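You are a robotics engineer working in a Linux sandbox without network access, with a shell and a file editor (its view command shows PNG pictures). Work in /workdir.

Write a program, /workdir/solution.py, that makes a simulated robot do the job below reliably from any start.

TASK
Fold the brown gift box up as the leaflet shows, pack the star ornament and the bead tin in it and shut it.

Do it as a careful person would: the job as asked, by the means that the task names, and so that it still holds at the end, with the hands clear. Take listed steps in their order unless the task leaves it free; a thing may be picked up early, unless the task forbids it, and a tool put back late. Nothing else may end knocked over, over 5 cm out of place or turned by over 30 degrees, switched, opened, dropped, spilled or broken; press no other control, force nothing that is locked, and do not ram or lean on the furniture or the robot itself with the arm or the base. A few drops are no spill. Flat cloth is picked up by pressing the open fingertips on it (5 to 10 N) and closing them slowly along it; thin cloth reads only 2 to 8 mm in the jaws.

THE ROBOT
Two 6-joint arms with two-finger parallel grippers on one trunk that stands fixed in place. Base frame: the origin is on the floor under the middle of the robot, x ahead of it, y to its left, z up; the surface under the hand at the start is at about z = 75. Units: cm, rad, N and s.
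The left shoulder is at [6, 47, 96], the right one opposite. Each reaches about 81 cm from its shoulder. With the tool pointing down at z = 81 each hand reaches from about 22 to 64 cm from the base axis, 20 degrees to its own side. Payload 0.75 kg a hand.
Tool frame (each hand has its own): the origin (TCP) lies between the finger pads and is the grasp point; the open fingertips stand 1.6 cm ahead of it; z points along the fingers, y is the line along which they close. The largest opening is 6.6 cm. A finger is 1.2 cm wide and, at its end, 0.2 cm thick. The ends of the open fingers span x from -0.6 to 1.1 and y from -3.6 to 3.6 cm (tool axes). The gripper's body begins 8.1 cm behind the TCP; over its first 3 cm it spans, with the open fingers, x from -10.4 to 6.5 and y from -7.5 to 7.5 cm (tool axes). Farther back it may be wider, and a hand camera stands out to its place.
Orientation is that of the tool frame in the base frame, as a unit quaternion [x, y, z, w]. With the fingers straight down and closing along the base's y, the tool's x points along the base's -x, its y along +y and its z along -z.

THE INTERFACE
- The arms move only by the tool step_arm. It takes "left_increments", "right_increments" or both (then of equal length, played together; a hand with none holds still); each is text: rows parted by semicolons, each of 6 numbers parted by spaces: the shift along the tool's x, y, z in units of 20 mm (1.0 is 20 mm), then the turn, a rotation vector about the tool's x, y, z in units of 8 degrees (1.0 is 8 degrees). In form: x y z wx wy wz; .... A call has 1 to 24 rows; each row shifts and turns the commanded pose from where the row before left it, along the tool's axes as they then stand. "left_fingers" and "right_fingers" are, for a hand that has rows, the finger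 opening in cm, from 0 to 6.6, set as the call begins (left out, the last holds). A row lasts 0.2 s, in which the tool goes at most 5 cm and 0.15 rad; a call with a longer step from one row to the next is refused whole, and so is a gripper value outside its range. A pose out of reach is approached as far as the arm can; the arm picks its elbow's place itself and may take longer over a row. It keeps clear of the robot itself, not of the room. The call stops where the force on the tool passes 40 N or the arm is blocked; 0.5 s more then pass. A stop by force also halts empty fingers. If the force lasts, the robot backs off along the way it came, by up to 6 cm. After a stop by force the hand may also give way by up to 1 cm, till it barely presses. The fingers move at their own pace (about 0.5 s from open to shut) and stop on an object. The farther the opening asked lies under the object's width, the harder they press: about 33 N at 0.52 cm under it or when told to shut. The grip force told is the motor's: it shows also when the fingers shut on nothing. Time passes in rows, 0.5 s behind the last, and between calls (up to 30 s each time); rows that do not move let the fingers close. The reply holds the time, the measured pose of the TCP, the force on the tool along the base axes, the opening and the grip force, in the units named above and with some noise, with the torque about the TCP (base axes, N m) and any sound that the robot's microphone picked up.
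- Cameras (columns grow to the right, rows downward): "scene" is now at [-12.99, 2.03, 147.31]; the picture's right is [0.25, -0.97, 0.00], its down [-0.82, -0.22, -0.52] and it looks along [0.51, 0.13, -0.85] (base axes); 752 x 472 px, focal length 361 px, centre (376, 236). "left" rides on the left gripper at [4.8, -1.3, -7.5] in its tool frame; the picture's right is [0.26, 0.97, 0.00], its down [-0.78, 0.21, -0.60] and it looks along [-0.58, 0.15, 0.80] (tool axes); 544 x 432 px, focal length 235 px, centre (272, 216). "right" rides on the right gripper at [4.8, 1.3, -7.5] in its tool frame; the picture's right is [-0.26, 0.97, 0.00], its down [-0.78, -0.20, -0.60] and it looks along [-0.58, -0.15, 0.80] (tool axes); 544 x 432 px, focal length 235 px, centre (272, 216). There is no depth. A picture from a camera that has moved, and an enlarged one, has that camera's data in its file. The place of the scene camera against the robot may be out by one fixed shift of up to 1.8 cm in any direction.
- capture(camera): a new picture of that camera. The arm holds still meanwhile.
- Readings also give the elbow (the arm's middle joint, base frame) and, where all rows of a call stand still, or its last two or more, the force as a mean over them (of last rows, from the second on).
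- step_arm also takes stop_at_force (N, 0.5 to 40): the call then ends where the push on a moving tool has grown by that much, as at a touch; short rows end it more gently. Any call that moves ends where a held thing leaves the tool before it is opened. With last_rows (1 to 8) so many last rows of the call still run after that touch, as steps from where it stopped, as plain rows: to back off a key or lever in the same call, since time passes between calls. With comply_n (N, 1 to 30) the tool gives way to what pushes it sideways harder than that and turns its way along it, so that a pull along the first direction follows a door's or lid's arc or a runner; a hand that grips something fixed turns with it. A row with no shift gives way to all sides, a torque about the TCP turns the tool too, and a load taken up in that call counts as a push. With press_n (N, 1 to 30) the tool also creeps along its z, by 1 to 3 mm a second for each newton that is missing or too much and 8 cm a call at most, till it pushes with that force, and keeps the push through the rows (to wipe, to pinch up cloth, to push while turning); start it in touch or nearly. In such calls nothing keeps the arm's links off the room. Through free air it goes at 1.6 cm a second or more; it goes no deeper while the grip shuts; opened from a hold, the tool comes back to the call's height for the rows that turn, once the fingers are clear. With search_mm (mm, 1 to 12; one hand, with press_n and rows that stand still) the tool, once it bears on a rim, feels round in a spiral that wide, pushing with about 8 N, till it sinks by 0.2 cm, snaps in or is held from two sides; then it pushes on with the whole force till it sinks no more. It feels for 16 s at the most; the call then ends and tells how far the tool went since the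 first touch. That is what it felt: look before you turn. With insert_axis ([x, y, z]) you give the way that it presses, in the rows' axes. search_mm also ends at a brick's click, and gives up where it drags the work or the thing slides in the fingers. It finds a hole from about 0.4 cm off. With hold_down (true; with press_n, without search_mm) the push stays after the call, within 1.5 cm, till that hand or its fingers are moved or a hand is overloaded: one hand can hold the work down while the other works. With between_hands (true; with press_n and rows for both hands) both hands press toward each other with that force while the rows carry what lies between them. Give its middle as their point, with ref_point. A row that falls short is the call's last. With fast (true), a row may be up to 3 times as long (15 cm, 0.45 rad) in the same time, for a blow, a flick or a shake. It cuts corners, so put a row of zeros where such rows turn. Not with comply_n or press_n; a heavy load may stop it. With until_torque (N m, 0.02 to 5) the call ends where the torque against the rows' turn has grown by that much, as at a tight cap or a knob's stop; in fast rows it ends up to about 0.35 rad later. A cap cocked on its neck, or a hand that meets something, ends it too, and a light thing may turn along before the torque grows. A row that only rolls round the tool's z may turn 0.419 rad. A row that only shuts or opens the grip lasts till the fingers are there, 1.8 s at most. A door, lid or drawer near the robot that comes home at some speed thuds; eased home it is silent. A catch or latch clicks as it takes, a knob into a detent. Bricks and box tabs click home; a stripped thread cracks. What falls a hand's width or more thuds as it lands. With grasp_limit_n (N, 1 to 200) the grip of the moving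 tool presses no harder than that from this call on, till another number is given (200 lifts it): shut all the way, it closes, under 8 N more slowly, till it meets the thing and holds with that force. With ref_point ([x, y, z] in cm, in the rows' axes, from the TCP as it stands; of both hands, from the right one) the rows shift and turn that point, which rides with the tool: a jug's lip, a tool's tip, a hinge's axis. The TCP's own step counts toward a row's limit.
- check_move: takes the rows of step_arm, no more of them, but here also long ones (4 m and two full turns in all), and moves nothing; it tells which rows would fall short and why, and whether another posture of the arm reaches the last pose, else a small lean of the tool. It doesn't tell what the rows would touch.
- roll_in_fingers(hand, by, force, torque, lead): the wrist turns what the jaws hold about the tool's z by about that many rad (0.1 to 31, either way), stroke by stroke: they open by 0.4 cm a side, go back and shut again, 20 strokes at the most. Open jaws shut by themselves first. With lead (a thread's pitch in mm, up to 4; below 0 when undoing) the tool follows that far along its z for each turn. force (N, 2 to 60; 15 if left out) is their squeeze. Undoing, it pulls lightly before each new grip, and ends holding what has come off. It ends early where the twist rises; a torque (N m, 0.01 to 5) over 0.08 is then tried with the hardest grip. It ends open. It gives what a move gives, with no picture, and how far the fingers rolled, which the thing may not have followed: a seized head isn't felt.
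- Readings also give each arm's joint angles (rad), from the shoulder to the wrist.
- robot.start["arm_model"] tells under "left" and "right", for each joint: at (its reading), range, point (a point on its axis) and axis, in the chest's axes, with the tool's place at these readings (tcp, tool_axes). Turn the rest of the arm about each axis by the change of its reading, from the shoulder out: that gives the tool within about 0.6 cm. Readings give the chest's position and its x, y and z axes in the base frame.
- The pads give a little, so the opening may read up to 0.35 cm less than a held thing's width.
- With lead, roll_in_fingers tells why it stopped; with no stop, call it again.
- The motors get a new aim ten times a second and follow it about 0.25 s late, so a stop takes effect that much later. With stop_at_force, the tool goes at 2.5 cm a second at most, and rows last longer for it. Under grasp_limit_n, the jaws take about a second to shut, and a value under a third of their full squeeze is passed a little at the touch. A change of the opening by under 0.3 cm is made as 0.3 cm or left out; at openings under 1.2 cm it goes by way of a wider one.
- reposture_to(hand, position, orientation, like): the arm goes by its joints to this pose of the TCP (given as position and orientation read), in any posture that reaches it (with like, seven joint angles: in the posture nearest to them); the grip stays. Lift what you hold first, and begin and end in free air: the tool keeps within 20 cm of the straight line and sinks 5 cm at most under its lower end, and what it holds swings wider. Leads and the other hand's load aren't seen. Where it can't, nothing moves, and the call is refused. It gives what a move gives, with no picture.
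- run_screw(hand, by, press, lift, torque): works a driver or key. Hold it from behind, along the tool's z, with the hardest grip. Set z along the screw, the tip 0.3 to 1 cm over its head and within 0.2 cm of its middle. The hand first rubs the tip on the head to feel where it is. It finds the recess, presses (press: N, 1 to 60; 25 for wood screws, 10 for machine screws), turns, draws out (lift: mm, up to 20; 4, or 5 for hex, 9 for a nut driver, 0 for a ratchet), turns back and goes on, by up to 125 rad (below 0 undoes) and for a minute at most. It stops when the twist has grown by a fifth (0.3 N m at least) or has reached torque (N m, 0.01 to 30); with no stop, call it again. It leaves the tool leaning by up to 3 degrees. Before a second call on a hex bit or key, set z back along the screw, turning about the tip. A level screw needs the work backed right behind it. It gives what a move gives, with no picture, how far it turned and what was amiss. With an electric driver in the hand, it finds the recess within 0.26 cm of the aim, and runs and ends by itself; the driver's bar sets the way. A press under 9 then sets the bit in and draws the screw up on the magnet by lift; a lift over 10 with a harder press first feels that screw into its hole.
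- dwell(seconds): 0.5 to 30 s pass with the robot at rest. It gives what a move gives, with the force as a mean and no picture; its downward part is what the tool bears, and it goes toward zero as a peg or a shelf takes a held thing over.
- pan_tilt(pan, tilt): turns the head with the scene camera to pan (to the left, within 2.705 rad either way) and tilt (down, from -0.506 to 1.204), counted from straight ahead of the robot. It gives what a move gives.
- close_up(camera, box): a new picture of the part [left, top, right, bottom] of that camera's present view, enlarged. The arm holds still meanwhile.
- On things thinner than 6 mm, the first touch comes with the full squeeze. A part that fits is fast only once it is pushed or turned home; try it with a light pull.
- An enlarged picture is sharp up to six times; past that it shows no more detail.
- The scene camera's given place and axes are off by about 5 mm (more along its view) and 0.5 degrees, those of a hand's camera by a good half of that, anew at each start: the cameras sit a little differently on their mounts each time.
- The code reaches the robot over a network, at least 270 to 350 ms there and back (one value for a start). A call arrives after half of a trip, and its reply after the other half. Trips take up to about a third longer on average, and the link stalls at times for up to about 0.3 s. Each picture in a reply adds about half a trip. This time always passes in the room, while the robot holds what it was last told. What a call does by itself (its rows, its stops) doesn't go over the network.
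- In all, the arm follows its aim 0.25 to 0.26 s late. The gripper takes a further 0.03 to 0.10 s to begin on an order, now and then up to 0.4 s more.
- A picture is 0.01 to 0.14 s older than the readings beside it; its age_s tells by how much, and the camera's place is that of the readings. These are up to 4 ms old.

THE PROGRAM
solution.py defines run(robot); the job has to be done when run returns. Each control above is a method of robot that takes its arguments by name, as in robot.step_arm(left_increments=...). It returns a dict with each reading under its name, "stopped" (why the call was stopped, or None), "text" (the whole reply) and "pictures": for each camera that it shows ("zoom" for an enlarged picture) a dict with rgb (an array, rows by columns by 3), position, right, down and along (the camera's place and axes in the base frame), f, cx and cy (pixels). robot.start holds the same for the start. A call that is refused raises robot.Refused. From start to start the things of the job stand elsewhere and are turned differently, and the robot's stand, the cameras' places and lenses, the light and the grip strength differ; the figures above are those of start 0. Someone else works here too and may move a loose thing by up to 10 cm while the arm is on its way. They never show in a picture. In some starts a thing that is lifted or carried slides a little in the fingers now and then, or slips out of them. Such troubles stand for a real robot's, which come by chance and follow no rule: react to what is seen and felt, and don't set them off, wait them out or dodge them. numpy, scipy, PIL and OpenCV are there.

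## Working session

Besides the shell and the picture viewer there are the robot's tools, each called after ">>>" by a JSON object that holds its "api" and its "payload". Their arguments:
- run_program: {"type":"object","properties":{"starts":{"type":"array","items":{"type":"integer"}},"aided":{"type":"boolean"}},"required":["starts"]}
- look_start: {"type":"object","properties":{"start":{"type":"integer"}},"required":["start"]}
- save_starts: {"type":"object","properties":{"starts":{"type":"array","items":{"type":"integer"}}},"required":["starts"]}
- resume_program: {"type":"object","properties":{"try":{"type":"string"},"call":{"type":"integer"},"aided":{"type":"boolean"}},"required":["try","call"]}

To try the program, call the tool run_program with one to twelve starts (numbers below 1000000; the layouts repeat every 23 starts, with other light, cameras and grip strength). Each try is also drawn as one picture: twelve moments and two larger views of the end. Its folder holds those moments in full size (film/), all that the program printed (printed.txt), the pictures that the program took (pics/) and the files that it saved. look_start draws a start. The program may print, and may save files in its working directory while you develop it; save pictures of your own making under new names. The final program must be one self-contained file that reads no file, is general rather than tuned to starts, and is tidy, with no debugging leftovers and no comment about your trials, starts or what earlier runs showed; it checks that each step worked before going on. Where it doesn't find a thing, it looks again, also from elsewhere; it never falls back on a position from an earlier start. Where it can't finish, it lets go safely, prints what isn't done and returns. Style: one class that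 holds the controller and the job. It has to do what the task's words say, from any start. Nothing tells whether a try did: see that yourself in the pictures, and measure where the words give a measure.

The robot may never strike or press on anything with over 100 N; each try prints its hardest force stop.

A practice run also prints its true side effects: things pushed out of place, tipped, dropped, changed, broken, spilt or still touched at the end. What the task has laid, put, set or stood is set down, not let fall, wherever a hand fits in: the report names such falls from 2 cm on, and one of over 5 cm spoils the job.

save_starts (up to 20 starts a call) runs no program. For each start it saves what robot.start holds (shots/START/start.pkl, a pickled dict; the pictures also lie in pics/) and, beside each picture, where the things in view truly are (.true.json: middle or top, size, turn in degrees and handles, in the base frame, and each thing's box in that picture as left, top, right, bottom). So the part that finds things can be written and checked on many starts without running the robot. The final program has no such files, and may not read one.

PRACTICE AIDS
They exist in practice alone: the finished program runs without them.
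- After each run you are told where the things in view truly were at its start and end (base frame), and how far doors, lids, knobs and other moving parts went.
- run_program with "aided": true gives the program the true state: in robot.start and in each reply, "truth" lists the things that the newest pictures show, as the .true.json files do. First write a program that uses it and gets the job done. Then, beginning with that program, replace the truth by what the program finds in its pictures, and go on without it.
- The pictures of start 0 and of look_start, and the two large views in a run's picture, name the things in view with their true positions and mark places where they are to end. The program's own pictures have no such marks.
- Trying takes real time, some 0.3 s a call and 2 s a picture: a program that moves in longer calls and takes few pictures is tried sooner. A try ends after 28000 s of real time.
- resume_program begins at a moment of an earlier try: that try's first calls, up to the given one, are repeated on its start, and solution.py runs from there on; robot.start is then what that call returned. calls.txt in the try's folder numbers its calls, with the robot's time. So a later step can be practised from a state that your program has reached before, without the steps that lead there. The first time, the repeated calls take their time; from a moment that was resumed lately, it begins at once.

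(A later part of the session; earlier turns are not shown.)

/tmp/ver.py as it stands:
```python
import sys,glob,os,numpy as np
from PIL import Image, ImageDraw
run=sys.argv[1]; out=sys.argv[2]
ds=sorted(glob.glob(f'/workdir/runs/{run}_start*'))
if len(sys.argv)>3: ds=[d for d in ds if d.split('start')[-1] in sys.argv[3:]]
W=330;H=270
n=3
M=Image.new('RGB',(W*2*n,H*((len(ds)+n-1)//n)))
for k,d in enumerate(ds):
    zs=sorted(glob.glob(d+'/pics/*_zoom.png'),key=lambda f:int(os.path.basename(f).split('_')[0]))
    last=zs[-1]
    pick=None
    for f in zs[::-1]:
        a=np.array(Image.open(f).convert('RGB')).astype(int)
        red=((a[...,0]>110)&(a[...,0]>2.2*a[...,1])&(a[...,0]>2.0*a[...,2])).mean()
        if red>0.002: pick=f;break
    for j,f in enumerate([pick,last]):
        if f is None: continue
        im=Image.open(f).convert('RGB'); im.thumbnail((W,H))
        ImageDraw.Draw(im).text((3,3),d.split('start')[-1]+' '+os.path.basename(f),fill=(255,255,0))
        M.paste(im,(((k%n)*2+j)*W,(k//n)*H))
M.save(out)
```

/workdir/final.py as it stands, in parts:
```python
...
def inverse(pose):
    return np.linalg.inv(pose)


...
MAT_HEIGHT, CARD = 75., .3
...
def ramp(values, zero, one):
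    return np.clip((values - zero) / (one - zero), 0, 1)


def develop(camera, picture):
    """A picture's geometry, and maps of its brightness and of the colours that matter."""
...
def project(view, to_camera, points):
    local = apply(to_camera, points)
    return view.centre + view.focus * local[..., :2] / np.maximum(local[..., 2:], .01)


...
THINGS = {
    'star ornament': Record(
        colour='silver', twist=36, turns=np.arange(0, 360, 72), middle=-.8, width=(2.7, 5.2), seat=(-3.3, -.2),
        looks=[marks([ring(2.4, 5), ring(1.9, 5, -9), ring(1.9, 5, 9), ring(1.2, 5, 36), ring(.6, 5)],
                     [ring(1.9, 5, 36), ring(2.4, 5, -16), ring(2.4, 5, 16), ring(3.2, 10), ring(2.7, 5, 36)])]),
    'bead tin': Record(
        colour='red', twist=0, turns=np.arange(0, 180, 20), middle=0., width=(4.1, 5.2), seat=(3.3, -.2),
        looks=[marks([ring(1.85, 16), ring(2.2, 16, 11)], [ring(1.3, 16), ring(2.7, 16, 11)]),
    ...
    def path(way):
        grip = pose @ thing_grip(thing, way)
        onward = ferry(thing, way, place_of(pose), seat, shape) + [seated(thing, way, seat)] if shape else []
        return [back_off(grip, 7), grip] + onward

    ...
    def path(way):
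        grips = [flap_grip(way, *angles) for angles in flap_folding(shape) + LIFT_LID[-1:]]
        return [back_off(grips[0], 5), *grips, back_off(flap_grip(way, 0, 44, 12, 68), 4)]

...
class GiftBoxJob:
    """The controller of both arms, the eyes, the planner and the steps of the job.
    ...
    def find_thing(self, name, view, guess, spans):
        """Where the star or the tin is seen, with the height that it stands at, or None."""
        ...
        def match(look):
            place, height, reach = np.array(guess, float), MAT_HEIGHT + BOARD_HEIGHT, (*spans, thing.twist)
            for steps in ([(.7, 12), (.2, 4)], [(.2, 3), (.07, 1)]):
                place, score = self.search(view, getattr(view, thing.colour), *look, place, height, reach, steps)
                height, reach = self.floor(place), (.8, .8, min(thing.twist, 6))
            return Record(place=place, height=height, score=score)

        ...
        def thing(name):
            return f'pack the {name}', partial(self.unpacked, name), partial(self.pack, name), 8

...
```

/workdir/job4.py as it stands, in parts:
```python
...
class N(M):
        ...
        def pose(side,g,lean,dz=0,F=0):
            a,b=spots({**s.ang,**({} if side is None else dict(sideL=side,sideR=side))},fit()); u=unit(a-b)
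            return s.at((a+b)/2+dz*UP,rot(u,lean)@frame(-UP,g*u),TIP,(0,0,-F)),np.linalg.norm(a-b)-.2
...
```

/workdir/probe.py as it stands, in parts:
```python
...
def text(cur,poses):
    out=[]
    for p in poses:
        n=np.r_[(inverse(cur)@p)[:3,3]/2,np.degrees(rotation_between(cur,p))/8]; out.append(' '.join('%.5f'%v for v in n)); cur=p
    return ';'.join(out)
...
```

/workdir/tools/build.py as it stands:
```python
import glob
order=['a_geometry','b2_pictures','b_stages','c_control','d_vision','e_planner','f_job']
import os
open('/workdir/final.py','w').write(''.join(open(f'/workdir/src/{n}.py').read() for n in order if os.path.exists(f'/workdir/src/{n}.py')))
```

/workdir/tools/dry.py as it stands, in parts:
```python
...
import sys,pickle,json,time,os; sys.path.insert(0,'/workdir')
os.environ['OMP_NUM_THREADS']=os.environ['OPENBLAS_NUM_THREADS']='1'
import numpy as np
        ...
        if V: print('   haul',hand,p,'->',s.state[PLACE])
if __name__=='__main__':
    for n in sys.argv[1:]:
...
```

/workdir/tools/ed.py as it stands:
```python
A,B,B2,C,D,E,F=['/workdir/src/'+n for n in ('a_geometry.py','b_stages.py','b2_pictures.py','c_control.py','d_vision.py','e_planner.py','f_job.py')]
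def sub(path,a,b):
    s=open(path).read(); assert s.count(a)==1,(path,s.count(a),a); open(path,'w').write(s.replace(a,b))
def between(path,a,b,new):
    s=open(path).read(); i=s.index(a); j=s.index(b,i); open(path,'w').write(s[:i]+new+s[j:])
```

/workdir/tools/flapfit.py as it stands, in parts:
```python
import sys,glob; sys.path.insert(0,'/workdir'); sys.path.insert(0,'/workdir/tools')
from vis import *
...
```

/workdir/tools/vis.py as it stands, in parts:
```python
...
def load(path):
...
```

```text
truly, parts that move: brown gift box right back ear turns from 90 (shut) to 0 (open) degrees: 0 at the start, -4.3 to 147.1 on the way, 89.5 at the end; brown gift box back wall turns from 90 (shut) to 0 (open) degrees: -0 at the start, -1.7 to 90.5 on the way, 87.5 at the end; brown gift box right lid wing turns from 90 (shut) to 0 (open) degrees: 0 at the start, 0 to 152.8 on the way, 89.4 at the end; brown gift box lid turns from 90 (shut) to 0 (open) degrees: 0 at the start, -0.8 to 92.6 on the way, 92.6 at the end; brown gift box right side turns from 90 (shut) to 0 (open) degrees: -0 at the start, -0 to 137.6 on the way, 90.3 at the end; brown gift box left back ear turns from 90 (shut) to 0 (open) degrees: 0 at the start, -1.1 to 146.7 on the way, 90 at the end; brown gift box left lid wing turns from 90 (shut) to 0 (open) degrees: 0 at the start, 0 to 152.4 on the way, 88.8 at the end; brown gift box lid flap turns from 90 (shut) to 0 (open) degrees: 0 at the start, -34.7 to 117 on the way, 87.1 at the end
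Trying to pack the star ornament: it has moved.
Trying to pack the star ornament: it has moved.
Trying to pack the star ornament: it has moved.
Trying to pack the star ornament: it has moved.
Trying to pack the star ornament: it has moved.
The box is folded, packed and shut.

start 353: the program ran to its end; ended at 1388 s after 632 calls; force stops 0; side effects: none; picture: runs/125_start353/film.png
truly, at the start (base frame, cm): brown gift box middle [48.7, -3.2, 75.1], turned 179.0 degrees; star ornament middle [36.1, 23.2, 76.4], turned -79.0 degrees; brown gift box inside top [48.7, -3.3, 75.3], turned 179.0 degrees; bead tin middle [45.3, 23.5, 76.4], turned -89.0 degrees; brown gift box right side middle [38.5, -2.9, 75.1], turned to -0.0 degrees (shut 90.0, open 0.0); brown gift box right back ear middle [38.3, -13.6, 75.1], turned to 0.0 degrees (shut 90.0, open 0.0); brown gift box right front ear middle [38.7, 7.8, 75.1], turned to -0.0 degrees (shut 90.0, open 0.0); brown gift box back wall middle [48.4, -13.9, 75.1], turned to -0.0 degrees (shut 90.0, open 0.0); brown gift box right lid wing middle [39.1, -24.2, 75.1], turned to 0.0 degrees (shut 90.0, open 0.0); brown gift box front wall middle [48.9, 7.6, 75.1], turned to -0.0 degrees (shut 90.0, open 0.0); brown gift box wall top middle [49.0, 10.5, 75.1], turned to -0.0 degrees (shut 90.0, open 0.0); brown gift box lid middle [48.2, -24.1, 75.1], turned to 0.0 degrees (shut 90.0, open 0.0); brown gift box inner wall middle [49.0, 13.3, 75.1], turned to 0.0 degrees (shut 90.0, open 0.0); brown gift box left side middle [58.9, -3.4, 75.1], turned to -0.0 degrees (shut 90.0, open 0.0); brown gift box left back ear middle [58.6, -14.0, 75.1], turned to 0.0 degrees (shut 90.0, open 0.0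); ornament board middle [40.8, 23.4, 75.3], turned -89.0 degrees
truly, at the end (base frame, cm): brown gift box middle [35.4, 2.9, 75.1], turned 180.0 degrees; brown gift box inside top [35.4, 2.8, 75.3], turned 180.0 degrees; folded yellow t-shirt middle [40.0, 41.5, 78.1], turned -89.0 degrees; paint dabber middle [39.0, -39.5, 78.9], turned 90.0 degrees; folded red t-shirt middle [41.0, 42.0, 76.0], turned -91.0 degrees; orange beaker middle [49.0, -41.0, 77.3], turned 90.0 degrees; ornament board middle [40.9, 23.4, 75.3], turned -89.0 degrees; brown gift box wall top middle [35.4, 10.8, 80.2], turned to 92.0 degrees (shut 90.0, open 0.0); brown gift box front wall middle [35.4, 11.1, 77.7], turned to 89.5 degrees (shut 90.0, open 0.0); brown gift box inner wall middle [35.4, 10.4, 77.7], turned to 87.2 degrees (shut 90.0, open 0.0); brown gift box lid flap middle [35.4, 10.0, 78.0], turned to 86.8 degrees (shut 90.0, open 0.0)
truly, parts that move: brown gift box right side turns from 90 (shut) to 0 (open) degrees: -0 at the start, -0 to 133.9 on the way, 89.6 at the end; brown gift box right back ear turns from 90 (shut) to 0 (open) degrees: 0 at the start, -0.5 to 147.4 on the way, 89.4 at the end; brown gift box right front ear turns from 90 (shut) to 0 (open) degrees: -0 at the start, -2.4 to 146.4 on the way, 89.6 at the end; brown gift box back wall turns from 90 (shut) to 0 (open) degrees: -0 at the start, -2.5 to 90.5 on the way, 87.5 at the end; brown gift box right lid wing turns from 90 (shut) to 0 (open) degrees: 0 at the start, 0 to 152.4 on the way, 89.2 at the end; brown gift box front wall turns from 90 (shut) to 0 (open) degrees: -0 at the start, -1.3 to 90.7 on the way, 89.5 at the end; brown gift box wall top turns from 90 (shut) to 0 (open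) degrees: -0 at the start, -0.1 to 94.3 on the way, 92 at the end; brown gift box lid turns from 90 (shut) to 0 (open) degrees: 0 at the start, -0.7 to 92.9 on the way, 92.9 at the end
The box is folded, packed and shut.

start 354: the program ran to its end; ended at 1575 s after 726 calls; force stops 0; side effects: none; picture: runs/125_start354/film.png
truly, at the start (base frame, cm): brown gift box middle [42.7, -0.6, 75.1], turned 159.0 degrees; star ornament middle [37.4, 25.1, 76.4], turned -83.0 degrees; brown gift box inside top [42.7, -0.7, 75.3], turned 159.0 degrees; bead tin middle [46.7, 24.7, 76.4], turned -93.0 degrees; brown gift box right back ear middle [29.4, -6.8, 75.1], turned to 0.0 degrees (shut 90.0, open 0.0); brown gift box back wall middle [38.8, -10.6, 75.1], turned to -0.0 degrees (shut 90.0, open 0.0); brown gift box right side middle [33.2, 3.2, 75.1], turned to -0.0 degrees (shut 90.0, open 0.0); brown gift box right lid wing middle [26.5, -17.0, 75.1], turned to 0.0 degrees (shut 90.0, open 0.0); brown gift box lid middle [35.1, -20.1, 75.1], turned to 0.0 degrees (shut 90.0, open 0.0); folded yellow t-shirt middle [40.0, 41.5, 78.1], turned -89.0 degrees; brown gift box left back ear middle [48.3, -14.2, 75.1], turned to 0.0 degrees (shut 90.0, open 0.0); brown gift box left side middle [52.3, -4.3, 75.1], turned to -0.0 degrees (shut 90.0, open 0.0); folded red t-shirt middle [41.0, 41.9, 76.0], turned -91.0 degrees; brown gift box left lid wing middle [43.5, -23.7, 75.1], turned to 0.0 degrees (shut 90.0, open 0.0); brown gift box right front ear middle [37.2, 13.2, 75.1], turned to -0.0 degrees (shut 90.0, open 0.0); brown gift box front wall middle [46.7, 9.4, 75.1], turned to -0.0 degrees (shut 90.0, open 0.0)
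truly, at the end (base frame, cm): brown gift box middle [36.9, 3.6, 75.1], turned 172.0 degrees; brown gift box inside top [36.8, 3.4, 75.3], turned 172.0 degrees; folded yellow t-shirt middle [40.0, 41.5, 78.1], turned -89.0 degrees; paint dabber middle [39.0, -39.5, 78.9], turned 90.0 degrees; folded red t-shirt middle [41.0, 41.9, 76.0], turned -91.0 degrees; orange beaker middle [49.0, -41.0, 77.3], turned 90.0 degrees; ornament board middle [42.2, 24.9, 75.3], turned -93.0 degrees; brown gift box wall top middle [37.9, 11.4, 80.3], turned to 90.5 degrees (shut 90.0, open 0.0); brown gift box front wall middle [38.0, 11.7, 77.7], turned to 89.4 degrees (shut 90.0, open 0.0); brown gift box inner wall middle [37.9, 11.0, 77.7], turned to 88.7 degrees (shut 90.0, open 0.0); brown gift box lid flap middle [37.8, 10.6, 78.1], turned to 87.0 degrees (shut 90.0, open 0.0)
truly, parts that move: brown gift box right back ear turns from 90 (shut) to 0 (open) degrees: 0 at the start, -3.3 to 147.8 on the way, 89.5 at the end; brown gift box back wall turns from 90 (shut) to 0 (open) degrees: -0 at the start, -1.5 to 90.5 on the way, 87.5 at the end; brown gift box right side turns from 90 (shut) to 0 (open) degrees: -0 at the start, -0 to 137 on the way, 90.5 at the end; brown gift box right lid wing turns from 90 (shut) to 0 (open) degrees: 0 at the start, 0 to 152.4 on the way, 90.6 at the end; brown gift box lid turns from 90 (shut) to 0 (open) degrees: 0 at the start, -0.7 to 92.7 on the way, 92.7 at the end; brown gift box left back ear turns from 90 (shut) to 0 (open) degrees: 0 at the start, -0.3 to 147.8 on the way, 90 at the end; brown gift box left side turns from 90 (shut) to 0 (open) degrees: -0 at the start, -0 to 132.2 on the way, 89.3 at the end; brown gift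 box left lid wing turns from 90 (shut) to 0 (open) degrees: 0 at the start, 0 to 153 on the way, 89.5 at the end
The box is folded, packed and shut.
```

```bash
cd /workdir; cmp solution.py old/final_125.py && echo same; python /tmp/ver.py 125 /tmp/v125.png; python - <<'E'
from PIL import Image
im=Image.open('/tmp/v125.png'); M=Image.new('RGB',(im.width,4*210))
for r in range(4): M.paste(im.crop((0,r*270,im.width,r*270+210)),(0,r*210))
M.save('/tmp/v125.png')
E
grep -n "def find_thing" -A42 src/d_vision.py; ls runs/125_start352/pics | sort -n | awk -F_ '$1>700' | grep -v scene | tr '\n' ' '
```

```text
same
306:    def find_thing(self, name, view, guess, spans):
307-        """Where the star or the tin is seen, with the height that it stands at, or None."""
308-        thing = THINGS[name]
309-
310-        def match(look):
311-            place, height, reach = np.array(guess, float), MAT_HEIGHT + BOARD_HEIGHT, (*spans, thing.twist)
312-            for steps in ([(.7, 12), (.2, 4)], [(.2, 3), (.07, 1)]):
313-                place, score = self.search(view, getattr(view, thing.colour), *look, place, height, reach, steps)
314-                height, reach = self.floor(place), (.8, .8, min(thing.twist, 6))
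315-            return Record(place=place, height=height, score=score)
316-
317-        found = max(map(match, thing.looks), key=lambda found: found.score)
318-        return found if found.score > .45 else None
319-
320-    def floor(self, place):
321-        """The height of what lies under a place: the base of the box, the board or the mat."""
322-        point = np.array([(*place[:2], MAT_HEIGHT)])
323-        if np.abs(apply(inverse(self.box()), point)[0, :2]).max() < 7.6:
324-            return MAT_HEIGHT + CARD
325-        boards = [part for part in self.clutter if part[2][:2].max() > 6.5]
326-        return MAT_HEIGHT + BOARD_HEIGHT * (clearance(point, 0, boards) < 0)
703_left.json 703_left.png 705_zoom.json 705_zoom.png 707_zoom.json 707_zoom.png 709_left.json 709_left.png 710_zoom.json 710_zoom.png 711_left.json 711_left.png 716_left.json 716_left.png 718_left.json 718_left.png 720_zoom.json 720_zoom.png 722_zoom.json 722_zoom.png 724_zoom.json 724_zoom.png 726_left.json 726_left.png 727_zoom.json 727_zoom.png 728_left.json 728_left.png 733_left.json 733_left.png 735_left.json 735_left.png 737_zoom.json 737_zoom.png 739_zoom.json 739_zoom.png 742_left.json 742_left.png 743_zoom.json 743_zoom.png 752_left.json 752_left.png 754_zoom.json 754_zoom.png 756_zoom.json 756_zoom.png 758_left.json 758_left.png 759_zoom.json 759_zoom.png 760_left.json 760_left.png 763_left.json 763_left.png 765_left.json 765_left.png 767_zoom.json 767_zoom.png 769_zoom.json 769_zoom.png 771_zoom.json 771_zoom.png 773_left.json 773_left.png 774_zoom.json 774_zoom.png 775_left.json 775_left.png 779_left.json 779_left.png 781_left.json 781_left.png 783_zoom.json 783_zoom.png 785_zoom.json 785_zoom.png 787_zoom.json 787_zoom.png 789_left.json 789_left.png 790_zoom.json 790_zoom.png 791_left.json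 791_left.png 793_left.json 793_left.png 795_left.json 795_left.png 797_zoom.json 797_zoom.png 799_zoom.json 799_zoom.png 802_left.json 802_left.png 803_zoom.json 803_zoom.png 813_left.json 813_left.png 814_zoom.json 814_zoom.png 821_left.json 821_left.png 823_zoom.json 823_zoom.png 825_zoom.json 825_zoom.png 827_left.json 827_left.png 828_zoom.json 828_zoom.png 829_left.json 829_left.png 831_left.json 831_left.png 838_zoom.json 838_zoom.png 845_left.json 845_left.png 846_left.json 846_left.png 848_zoom.json 848_zoom.png 850_zoom.json 850_zoom.png 852_zoom.json 852_zoom.png 854_left.json 854_left.png 855_zoom.json 855_zoom.png 856_left.json 856_left.png 861_left.json 861_left.png 871_zoom.json 871_zoom.png 880_left.json 880_left.png 881_left.json 881_left.png 883_zoom.json 883_zoom.png 885_left.json 885_left.png 886_zoom.json 886_zoom.png 897_right.json 897_right.png 911_left.json 911_left.png 912_zoom.json 912_zoom.png 914_left.json 914_left.png 915_zoom.json 915_zoom.png 929_left.json 929_left.png 930_right.json 930_right.png 933_zoom.json 933_zoom.png 934_zoom.json 934_zoom.png 
```

View /tmp/v125.png

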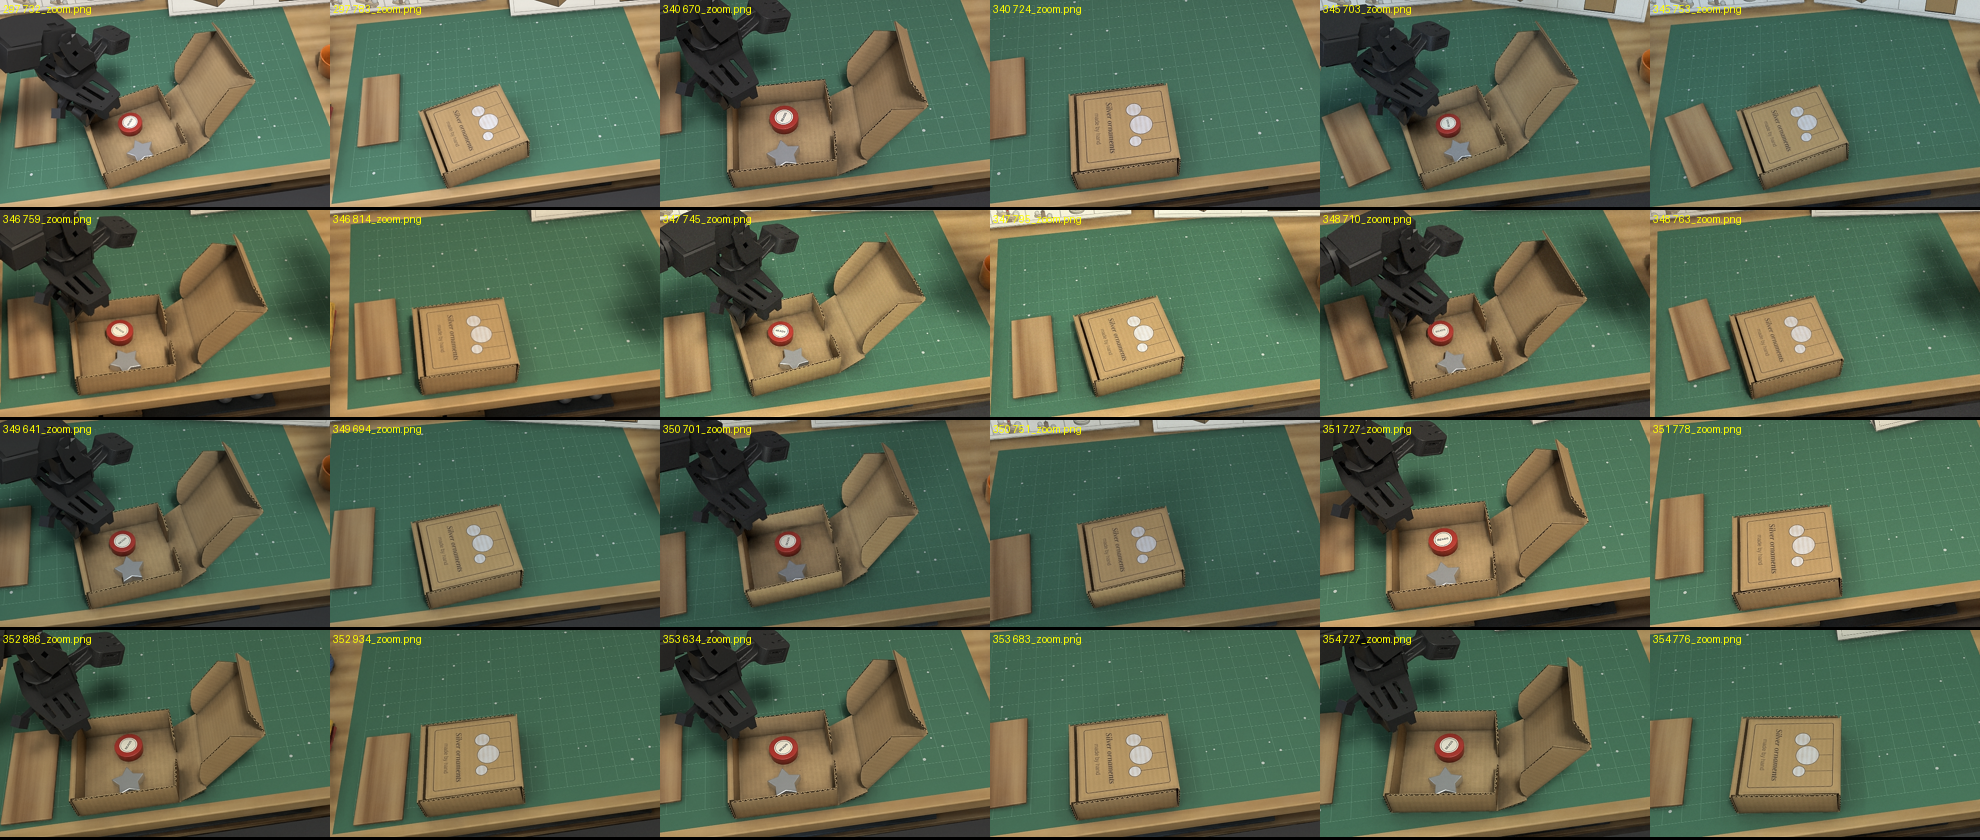

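```bash
cd /workdir; python - <<'E'
from PIL import Image, ImageDraw
d='runs/125_start352/pics/'
fs=['711_left.png','716_left.png','733_left.png','763_left.png','779_left.png','793_left.png','829_left.png','831_left.png']
M=Image.new('RGB',(400*4,2*318))
for k,f in enumerate(fs):
    im=Image.open(d+f).convert('RGB'); im.thumbnail((400,318)); ImageDraw.Draw(im).text((3,3),f,fill=(255,255,0)); M.paste(im,((k%4)*400,(k//4)*318))
M.save('/tmp/s352.png')
E
grep -n "silver" -B3 -A10 src/b2_pictures.py; grep -n "def search" -A22 src/d_vision.py; cat runs/125_start352/pics/716_left.json | head -c 600
```

```text
24-                  size=rgb.shape[1::-1], light=rgb.mean(-1), warmth=rgb[..., 0] - rgb[..., 1],
25-                  card=ramp(yellow, .18, .28) * ramp(warm, -.08, .02) * ramp(warm, .55, .42),
26-                  green=ramp(warm, -.14, -.26) * ramp(green - blue, -.05, .05),
27:                  silver=grey * ramp(rgb.mean(-1), 70, 105), red=ramp(warm, .4, .6) * ramp(green - blue, .45, .3),
28-                  open=1 - cv2.dilate(robot, np.ones((7, 7))).astype(np.float32))
29-
30-
31-def project(view, to_camera, points):
32-    local = apply(to_camera, points)
33-    return view.centre + view.focus * local[..., :2] / np.maximum(local[..., 2:], .01)
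34-
35-
36-def sample(image, seen):
37-    if not seen.size:
45:    def search(self, view, image, points, weights, place, height, spans, steps):
46-        """The place (x, y, yaw) near a guess where weighted points collect the most from an image, and that sum."""
47-        camera = inverse(self.camera_pose(view))
48-        scale = view.focus / max(5., np.linalg.norm(apply(camera, [(*place[:2], height)])))
49-        for step in steps:
50-            soft = np.pad(cv2.GaussianBlur(image, (0, 0), max(.5, .4 * step[0] * scale)), 1)
51-            offsets = grid(*(np.arange(-round(span / size), round(span / size) + 1) * size
52-                             for span, size in zip(spans, (step[0], *step))))
53-            scores = []
54-            for part in np.array_split(offsets, len(offsets) // 2000 + 1):
55-                seen = project(view, camera @ lying(place + part, height), points)
56-                column, row = np.moveaxis(np.clip(np.rint(seen), -1, view.size).astype(int) + 1, -1, 0)
57-                scores.append(soft[row, column] @ weights)
58-            scores = np.concatenate(scores)
59-            best = np.argmax(scores - .002 * np.linalg.norm(offsets / (1, 1, 5), axis=1) / step[0] ** .5)
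60-            place, spans = place + offsets[best], (step[0], step[0], min(spans[2], step[1]))
61-        return place, scores[best]
62-
63-    def sight_box(self, view, spans):
64-        """Find the box roughly by its silhouette and pull the estimate toward it; tells how well it matched."""
65-        shape, camera = self.shape(), self.camera_pose(view)
66-        eye, bare = (inverse(self.box()) @ camera)[:3, 3], ~carried_by(self.unsure)[PIECES.panel]
67-        for state in (shape, {**shape, **self.unsure}):
{"position": [29.83, 31.17, 87.69], "right": [0.7571, 0.6533, 0.007], "down": [0.5264, -0.6163, 0.5857], "along": [0.3869, -0.4398, -0.8104], "f": 235.4, "cx": 272.0, "cy": 216.0, "age_s": 0.038}
```

View /tmp/s352.png

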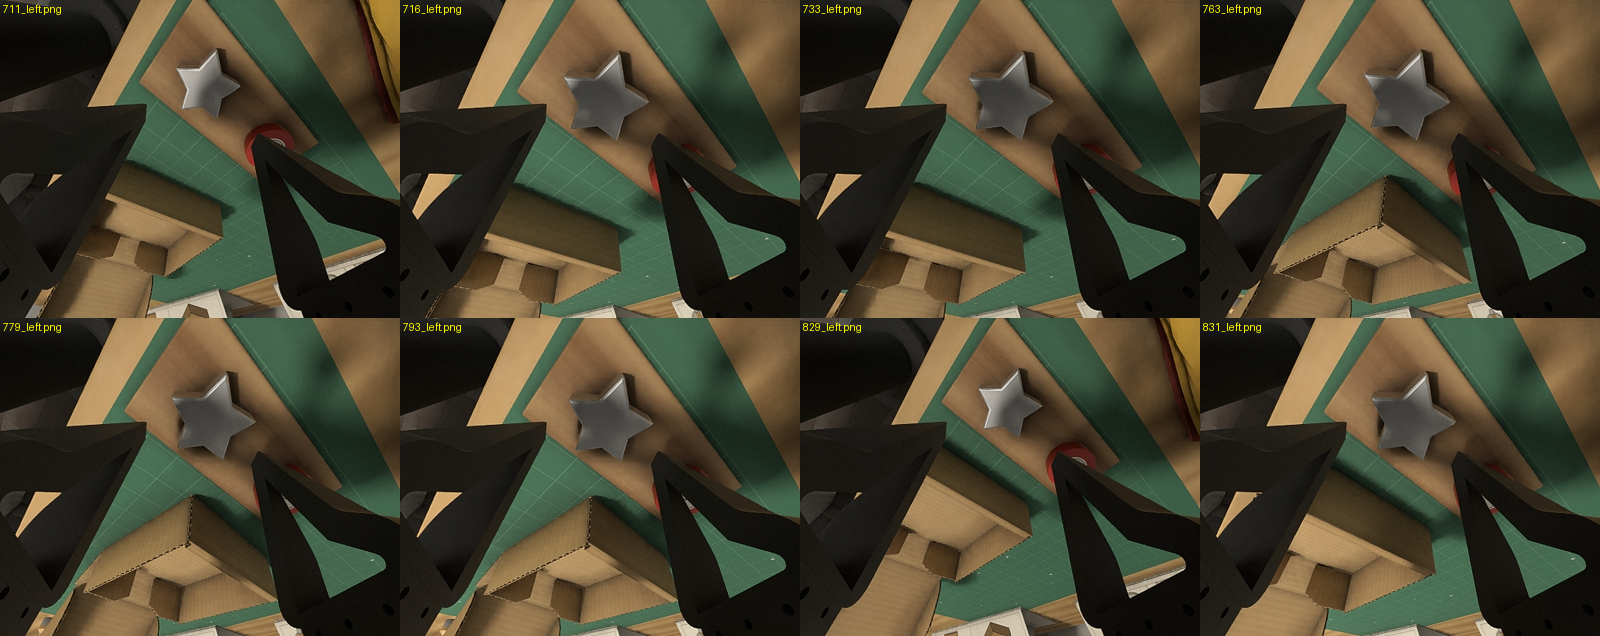

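```bash
cd /workdir; sed -n 1,29p src/b2_pictures.py; grep -n "def snap" -A30 src/d_vision.py; grep -n "silver" src/*.py | cut -c1-150; nproc; python - <<'E'
from PIL import Image; import numpy as np
d='runs/125_start352/pics/'
for f in ['716_left.png','733_left.png','779_left.png','831_left.png']:
    a=np.array(Image.open(d+f).convert('RGB')).astype(float)
    print(f,'star',a[125:155,265:300].reshape(-1,3).mean(0).round(),'finger',a[160:190,40:110].reshape(-1,3).mean(0).round())
E
```

```text
# ---------------------------------------------------------------------------- pictures

# The outlines of the open fingers' ends in the right hand's picture, and the middles of their tips in the tool frame.
FINGER_OUTLINES = np.array([[(150, 211), (191, 185), (200, 203), (192, 245)], [(385, 149), (342, 146), (342, 168), (362, 206)]], float)
FINGER_TIPS = np.array([(.38, -3.33, 1.6), (.38, 3.33, 1.6)])


def ramp(values, zero, one):
    return np.clip((values - zero) / (one - zero), 0, 1)


def develop(camera, picture):
    """A picture's geometry, and maps of its brightness and of the colours that matter."""
    rgb = cv2.GaussianBlur(picture['rgb'].astype(np.float32), (0, 0), .7) + 4
    red, green, blue = np.moveaxis(np.log(rgb), -1, 0)
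    warm, yellow = red - green, red - blue
    grey = ramp(np.abs(warm), .24, .16) * ramp(np.abs(yellow), .3, .2)
    robot = cv2.morphologyEx(((grey > .5) | (rgb.max(-1) < 36)).astype(np.uint8), cv2.MORPH_OPEN, np.ones((5, 5)))
    pose = shift(*picture['position'])
    pose[:3, :3] = np.column_stack([picture[axis] for axis in ('right', 'down', 'along')])
    return Record(camera=camera, pose=pose, focus=picture['f'], centre=np.array([picture['cx'], picture['cy']]) - .5,
                  size=rgb.shape[1::-1], light=rgb.mean(-1), warmth=rgb[..., 0] - rgb[..., 1],
                  card=ramp(yellow, .18, .28) * ramp(warm, -.08, .02) * ramp(warm, .55, .42),
                  green=ramp(warm, -.14, -.26) * ramp(green - blue, -.05, .05),
                  silver=grey * ramp(rgb.mean(-1), 70, 105), red=ramp(warm, .4, .6) * ramp(green - blue, .45, .3),
                  open=1 - cv2.dilate(robot, np.ones((7, 7))).astype(np.float32))

15:    def snap(self, camera, around=None):
16-        """Take a picture; that of the scene camera is enlarged around the given points, else around the box."""
17-        if camera == 'scene':
18-            rims = np.vstack([rim_points(self.shape()), rim_points({**self.shape(), **self.unsure})])
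19-            seen = self.pixels(self.head, apply(self.box(), rims) if around is None else around)
20-            low, high = seen.min(0) - 14, seen.max(0) + 14
21-            corners = np.r_[np.maximum(low, 0), np.minimum(high, self.head.size)]
22-            picture = self.call('close_up', camera=camera, box=[int(value) for value in corners])['pictures']['zoom']
23-        else:
24-            picture = self.call('capture', camera=camera)['pictures'][camera]
25-        view = develop(camera, picture)
26-        if camera != 'scene':
27-            view.joints = self.joints(camera)
28-            if self.arms[camera].mount is None:
29-                self.arms[camera].mount = camera_mount(view)
30-        return view
31-
32-    def evidence(self, view):
33-        """+1 for card on the mat, -1 for bare mat, 0 for what tells nothing."""
34-        if self.mat is None:
35-            return view.card - view.green
36-        camera, (width, height) = self.camera_pose(view), view.size
37-        rays = np.c_[(grid(range(0, height, 4), range(0, width, 4))[:, ::-1] + 1.5 - view.centre) / view.focus,
38-                     np.ones(-(-width // 4) * -(-height // 4))] @ camera[:3, :3].T
39-        ground = camera[:3, 3] + rays * ((camera[2, 3] - MAT_HEIGHT) / np.maximum(-rays[:, 2], 1e-3))[:, None]
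40-        free = ((ground[:, :2] > self.mat[0] + 1) & (ground[:, :2] < self.mat[1] - 1)).all(1)
41-        free &= clearance(ground[:, None], 1., self.clutter) > 0
42-        free = cv2.resize(free.reshape(-1, -(-width // 4)).astype(np.float32), (width, height))
43-        return view.card * free - view.green
44-
45-    def search(self, view, image, points, weights, place, height, spans, steps):
src/b2_pictures.py:27:                  silver=grey * ramp(rgb.mean(-1), 70, 105), red=ramp(warm, .4, .6) * ramp(green - blue, .45, .3),
src/b_stages.py:24:        colour='silver', twist=36, turns=np.arange(0, 360, 72), middle=-.8, width=(2.7, 5.2), seat=(-3.3, -.2),
2
716_left.png star [70. 69. 64.] finger [30. 27. 22.]
733_left.png star [65. 63. 59.] finger [27. 25. 19.]
779_left.png star [69. 67. 63.] finger [29. 26. 21.]
831_left.png star [70. 68. 64.] finger [30. 27. 22.]
```

```bash
cd /workdir; cat > /tmp/silver.py <<'E'
import sys,glob,os,json,pickle,time; sys.path.insert(0,'/workdir')
os.environ['OMP_NUM_THREADS']=os.environ['OPENBLAS_NUM_THREADS']='1'
from final import *
from PIL import Image
from multiprocessing import Pool
cv2.setNumThreads(1)
class S:
    search=GiftBoxJob.search; find_thing=GiftBoxJob.find_thing
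    def camera_pose(s,v): return v.pose
    def floor(s,p): return MAT_HEIGHT+.4
RAMPS=[(70,105),(42,62)]
def one(f):
    p=json.load(open(f[:-4]+'.json')); p['rgb']=np.array(Image.open(f).convert('RGB'))
    v=develop('x',p); rgb=cv2.GaussianBlur(p['rgb'].astype(np.float32),(0,0),.7)+4
    r,g,b=np.moveaxis(np.log(rgb),-1,0); grey=ramp(np.abs(r-g),.24,.16)*ramp(np.abs(r-b),.3,.2)
    c=v.pose[:3,3]+v.pose[:3,2]*(MAT_HEIGHT-v.pose[2,3])/min(v.pose[2,2],-.4)
    span=(16,26) if 'zoom' in f else (12,12); out=[]; th=THINGS['star ornament']
    for lo,hi in RAMPS:
        im=grey*ramp(rgb.mean(-1),lo,hi); place,reach=np.array([*c[:2],0.]),(*span,36)
        for steps in ([(.7,12),(.2,4)],[(.2,3),(.07,1)]):
            place,score=S().search(v,im,*th.looks[0],place,MAT_HEIGHT+.5,reach,steps); reach=(.8,.8,6)
        out.append((*place,score))
    return f,np.array(out)
if __name__=='__main__':
    fs=[]
    for d in sorted(glob.glob('runs/12[345]_start*')):
        ps=sorted(glob.glob(d+'/pics/*.png'),key=lambda f:int(os.path.basename(f).split('_')[0])); n=int(os.path.basename(ps[-1]).split('_')[0])
        back=230 if '125_start352' in d else 135
        fs+=[f for f in ps if 'scene' not in f and n-back<int(os.path.basename(f).split('_')[0])<n-45]
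    print(len(fs)); t=time.time(); R=[]
    with Pool(2) as P:
        for x in P.imap(one,fs[::-1],8):
            R.append(x)
            if time.time()-t>150: break
    pickle.dump(R,open('/tmp/silver.pkl','wb')); print(len(R),time.time()-t)
    for kind in ('left','right','zoom'):
        A=np.array([o for f,o in R if kind in f])
        if not len(A): continue
        o,n=A[:,0,3],A[:,1,3]; d=np.linalg.norm(A[:,0,:2]-A[:,1,:2],axis=1); both=(o>.45)&(n>.45)
        print(kind,len(A),'both',both.sum(),'old only',((o>.45)&(n<=.45)).sum(),'new only',((o<=.45)&(n>.45)).sum(),'shift pct',np.percentile(d[both],[50,90,99,100]).round(2) if both.any() else '')
        print('  hist old',np.histogram(o,np.arange(0,1.11,.1))[0],'\n  hist new',np.histogram(n,np.arange(0,1.11,.1))[0])
    for f,o in R:
        if (o[0,3]>.45)!=(o[1,3]>.45) or (o[1,3]>.45 and np.linalg.norm(o[0,:2]-o[1,:2])>.5): print(f[5:].replace('/pics',''),o[:,[0,1,3]].round(2).tolist())
E
python /tmp/silver.py | head -60
```

```text
991
991 56.69430327415466
left 444 both 246 old only 9 new only 31 shift pct [ 0.03  0.2   0.96 19.18]
  hist old [ 10   5   8  50 141   9   5  19  19 176   2] 
  hist new [  1   5   8  52 136  13   2   3   1 222   1]
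right 68 both 50 old only 1 new only 4 shift pct [ 0.16  0.82 23.01 23.12]
  hist old [ 2  0  0  7 20  9  1  1  5 23  0] 
  hist new [ 0  0  0 10 21  8  0  1  5 23  0]
zoom 479 both 342 old only 0 new only 20 shift pct [ 0.    0.16  1.06 11.85]
  hist old [ 47  60  18   8   4  10  29  11  57 235   0] 
  hist new [ 18  57  28  14   6  27  28   8  60 233   0]
125_start354/683_zoom.png [[38.15, 4.23, 0.65], [37.12, 4.3, 0.6]]
125_start354/656_zoom.png [[40.55, -1.1, 0.36], [40.89, -1.64, 0.53]]
125_start354/655_left.png [[47.23, -5.76, 0.47], [44.91, -4.42, 0.37]]
125_start354/646_right.png [[67.79, -39.19, 0.61], [67.29, -38.56, 0.55]]
125_start354/645_left.png [[50.54, -5.18, 0.48], [47.87, -4.7, 0.36]]
125_start353/610_left.png [[45.27, 23.88, 0.47], [44.87, 23.25, 0.48]]
125_start353/560_zoom.png [[40.81, 5.67, 0.37], [41.35, 4.8, 0.55]]
125_start353/559_left.png [[35.55, 22.86, 0.73], [48.62, -2.35, 0.34]]
125_start352/838_zoom.png [[37.95, 12.69, 0.7], [37.05, 12.09, 0.64]]
125_start352/831_left.png [[32.95, 29.47, 0.32], [32.32, 28.7, 1.0]]
125_start352/813_left.png [[41.68, 29.46, 0.44], [41.75, 29.39, 0.45]]
125_start352/793_left.png [[32.37, 28.87, 0.43], [32.24, 28.74, 1.0]]
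125_start352/779_left.png [[32.39, 28.81, 0.43], [32.36, 28.74, 1.0]]
125_start352/763_left.png [[32.39, 28.85, 0.43], [32.25, 28.71, 1.0]]
125_start352/743_zoom.png [[46.15, 16.4, 0.38], [46.69, 15.57, 0.54]]
125_start352/733_left.png [[32.39, 28.86, 0.36], [32.25, 28.79, 0.99]]
125_start351/656_zoom.png [[46.74, 2.63, 0.3], [46.94, 1.82, 0.54]]
125_start350/659_zoom.png [[41.18, 7.52, 0.64], [41.75, 7.95, 0.59]]
125_start350/621_left.png [[47.66, 18.56, 0.26], [44.83, 12.96, 0.49]]
125_start349/615_left.png [[47.11, 18.5, 0.45], [47.24, 19.8, 0.44]]
125_start349/597_zoom.png [[37.94, -1.11, 0.71], [36.98, -1.18, 0.55]]
125_start349/576_right.png [[63.73, -32.64, 0.42], [62.2, -39.3, 0.48]]
125_start348/636_zoom.png [[45.55, 6.98, 0.39], [46.09, 6.21, 0.63]]
125_start347/664_right.png [[71.39, -29.05, 0.52], [48.75, -25.63, 0.46]]
125_start346/690_right.png [[72.73, -33.93, 0.49], [72.74, -38.43, 0.47]]
125_start340/602_left.png [[47.07, 1.48, 0.48], [45.17, 3.15, 0.37]]
125_start340/593_zoom.png [[41.68, -1.66, 0.42], [41.88, -2.06, 0.58]]
125_start297/710_left.png [[46.02, 14.64, 0.44], [46.49, 14.38, 0.46]]
125_start297/706_left.png [[45.58, 14.58, 0.46], [45.04, 14.51, 0.46]]
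125_start297/694_left.png [[43.55, 13.75, 0.42], [44.82, 13.35, 0.46]]
124_start381/854_left.png [[22.84, 0.71, 0.46], [24.34, -0.06, 0.47]]
124_start381/812_right.png [[35.1, 2.63, 0.44], [34.96, 2.7, 0.45]]
124_start381/780_zoom.png [[34.96, 4.59, 0.44], [35.63, 4.33, 0.48]]
124_start357/705_zoom.png [[49.6, 7.17, 0.45], [35.81, 4.5, 0.98]]
124_start357/674_zoom.png [[41.0, 4.93, 0.37], [40.24, 5.14, 0.67]]
124_start357/657_left.png [[40.25, 30.48, 0.81], [51.66, 6.8, 0.35]]
124_start344/613_zoom.png [[36.58, 2.66, 0.65], [35.64, 2.59, 0.58]]
124_start344/591_left.png [[48.06, 3.53, 0.47], [45.26, 5.2, 0.35]]
124_start344/583_zoom.png [[41.88, 5.36, 0.34], [41.94, 4.96, 0.57]]
124_start343/566_left.png [[43.53, 22.3, 0.51], [43.06, 21.33, 0.57]]
124_start342/622_left.png [[43.13, 19.94, 0.6], [43.62, 19.67, 0.61]]
124_start341/664_left.png [[49.85, 28.9, 0.45], [49.99, 28.67, 0.47]]
124_start341/642_zoom.png [[41.14, 5.54, 0.67], [42.27, 5.87, 0.66]]
124_start341/616_zoom.png [[36.3, -34.99, 0.23], [45.3, -4.55, 0.54]]
124_start341/606_right.png [[72.98, -34.64, 0.49], [75.15, -40.64, 0.5]]
124_start339/742_left.png [[55.06, 19.7, 0.45], [55.06, 19.7, 0.49]]
124_start339/738_left.png [[55.23, 19.66, 0.45], [55.3, 19.66, 0.46]]
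124_start339/717_zoom.png [[40.2, -3.76, 0.69], [38.94, -3.89, 0.59]]
124_start339/691_left.png [[20.3, -1.25, 0.33], [23.47, 0.15, 0.57]]
```

```bash
cd /workdir; python - <<'E'
import sys; sys.path.insert(0,'/workdir/tools')
from ed import *
sub(B2,'''    """A picture's geometry, and maps of its brightness and of the colours that matter."""''',
'''    """A picture's geometry, and maps of its brightness and of the colours that matter.

    Shaded silver is as dull as the robot itself, so it counts for less and takes a clearer shape to pass.
    """''')
sub(B2,"silver=grey * ramp(rgb.mean(-1), 70, 105), red=ramp(warm, .4, .6) * ramp(green - blue, .45, .3),",
"silver=grey * ramp(rgb.mean(-1), 70, 105), shaded=.6 * grey * ramp(rgb.mean(-1), 42, 62),\n                  red=ramp(warm, .4, .6) * ramp(green - blue, .45, .3),")
sub(B,"colour='silver',","colours=('silver', 'shaded'),")
sub(B,"colour='red',","colours=('red',),")
sub(D,"        def match(look):\n            place, height, reach","        def match(colour, look):\n            place, height, reach")
sub(D,"getattr(view, thing.colour), *look","getattr(view, colour), *look")
sub(D,"found = max(map(match, thing.looks), key=lambda found: found.score)","found = max((match(colour, look) for colour in thing.colours for look in thing.looks), key=lambda found: found.score)")
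E
python tools/build.py; diff final.py old/final_125.py | grep -c '^<'; grep -n "\.colour\b" final.py; python - <<'E'
import pickle,json,sys,numpy as np; sys.path.insert(0,'/workdir')
from final import *
from PIL import Image
R=pickle.load(open('/tmp/silver.pkl','rb'))
w=[(f,o) for f,o in R if .6*o[1,3]>max(o[0,3],.45)]
print(len(w),'pictures where the shaded look decides; its raw scores',sorted(round(o[1,3],2) for f,o in w))
print('largest raw score below the pass mark',max(o[1,3] for f,o in R if o[1,3]<=.75 and o[0,3]<=.45))
M=Image.new('RGB',(150*10,150*((len(w)+9)//10)))
class S:
    search=GiftBoxJob.search; find_thing=GiftBoxJob.find_thing
    def camera_pose(s,v): return v.pose
    def floor(s,p): return MAT_HEIGHT+.5
for k,(f,o) in enumerate(w):
    p=json.load(open(f[:-4]+'.json')); im=Image.open(f).convert('RGB'); p['rgb']=np.array(im); v=develop('x',p)
    g=S().find_thing('star ornament',v,(*o[1,:2]+(2,-2),0),(11,11)); assert g and np.linalg.norm(g.place[:2]-o[1,:2])<.4,(f,g)
    x,y=project(v,inverse(v.pose),[(*g.place[:2],MAT_HEIGHT+2.2)])[0]; M.paste(im.crop((int(x)-75,int(y)-75,int(x)+75,int(y)+75)),(k%10*150,k//10*150))
M.save('/tmp/shaded.png')
E
```

```text
11
9 pictures where the shaded look decides; its raw scores [np.float64(0.98), np.float64(0.99), np.float64(1.0), np.float64(1.0), np.float64(1.0), np.float64(1.0), np.float64(1.0), np.float64(1.0), np.float64(1.0)]
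largest raw score below the pass mark 0.6729621139966887
```

View /tmp/shaded.png

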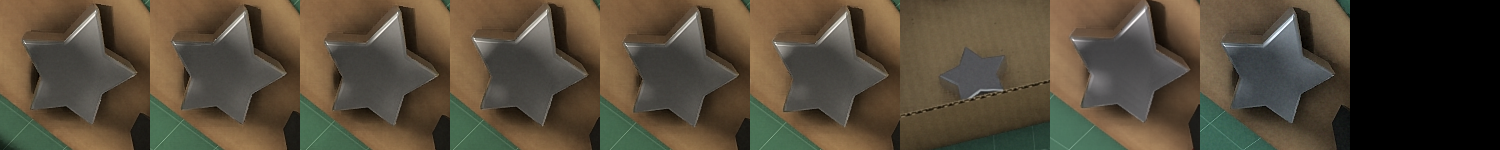

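```bash
cd /workdir; cp final.py solution.py; cp final.py old/final_126.py; cp -r src old/src_126; python -m pyflakes solution.py 2>/dev/null | head -5; grep -n "open(\|import " solution.py
```

```text
8:import re
9:from functools import partial
10:from types import SimpleNamespace as Record
12:import cv2
13:import numpy as np
14:from scipy.spatial.distance import cdist
15:from scipy.spatial.transform import Rotation
2085:    def reopen(self):
2096:            return self.reopen() if self.angle('back', 'lid') > 135 else self.fold_flap()
```

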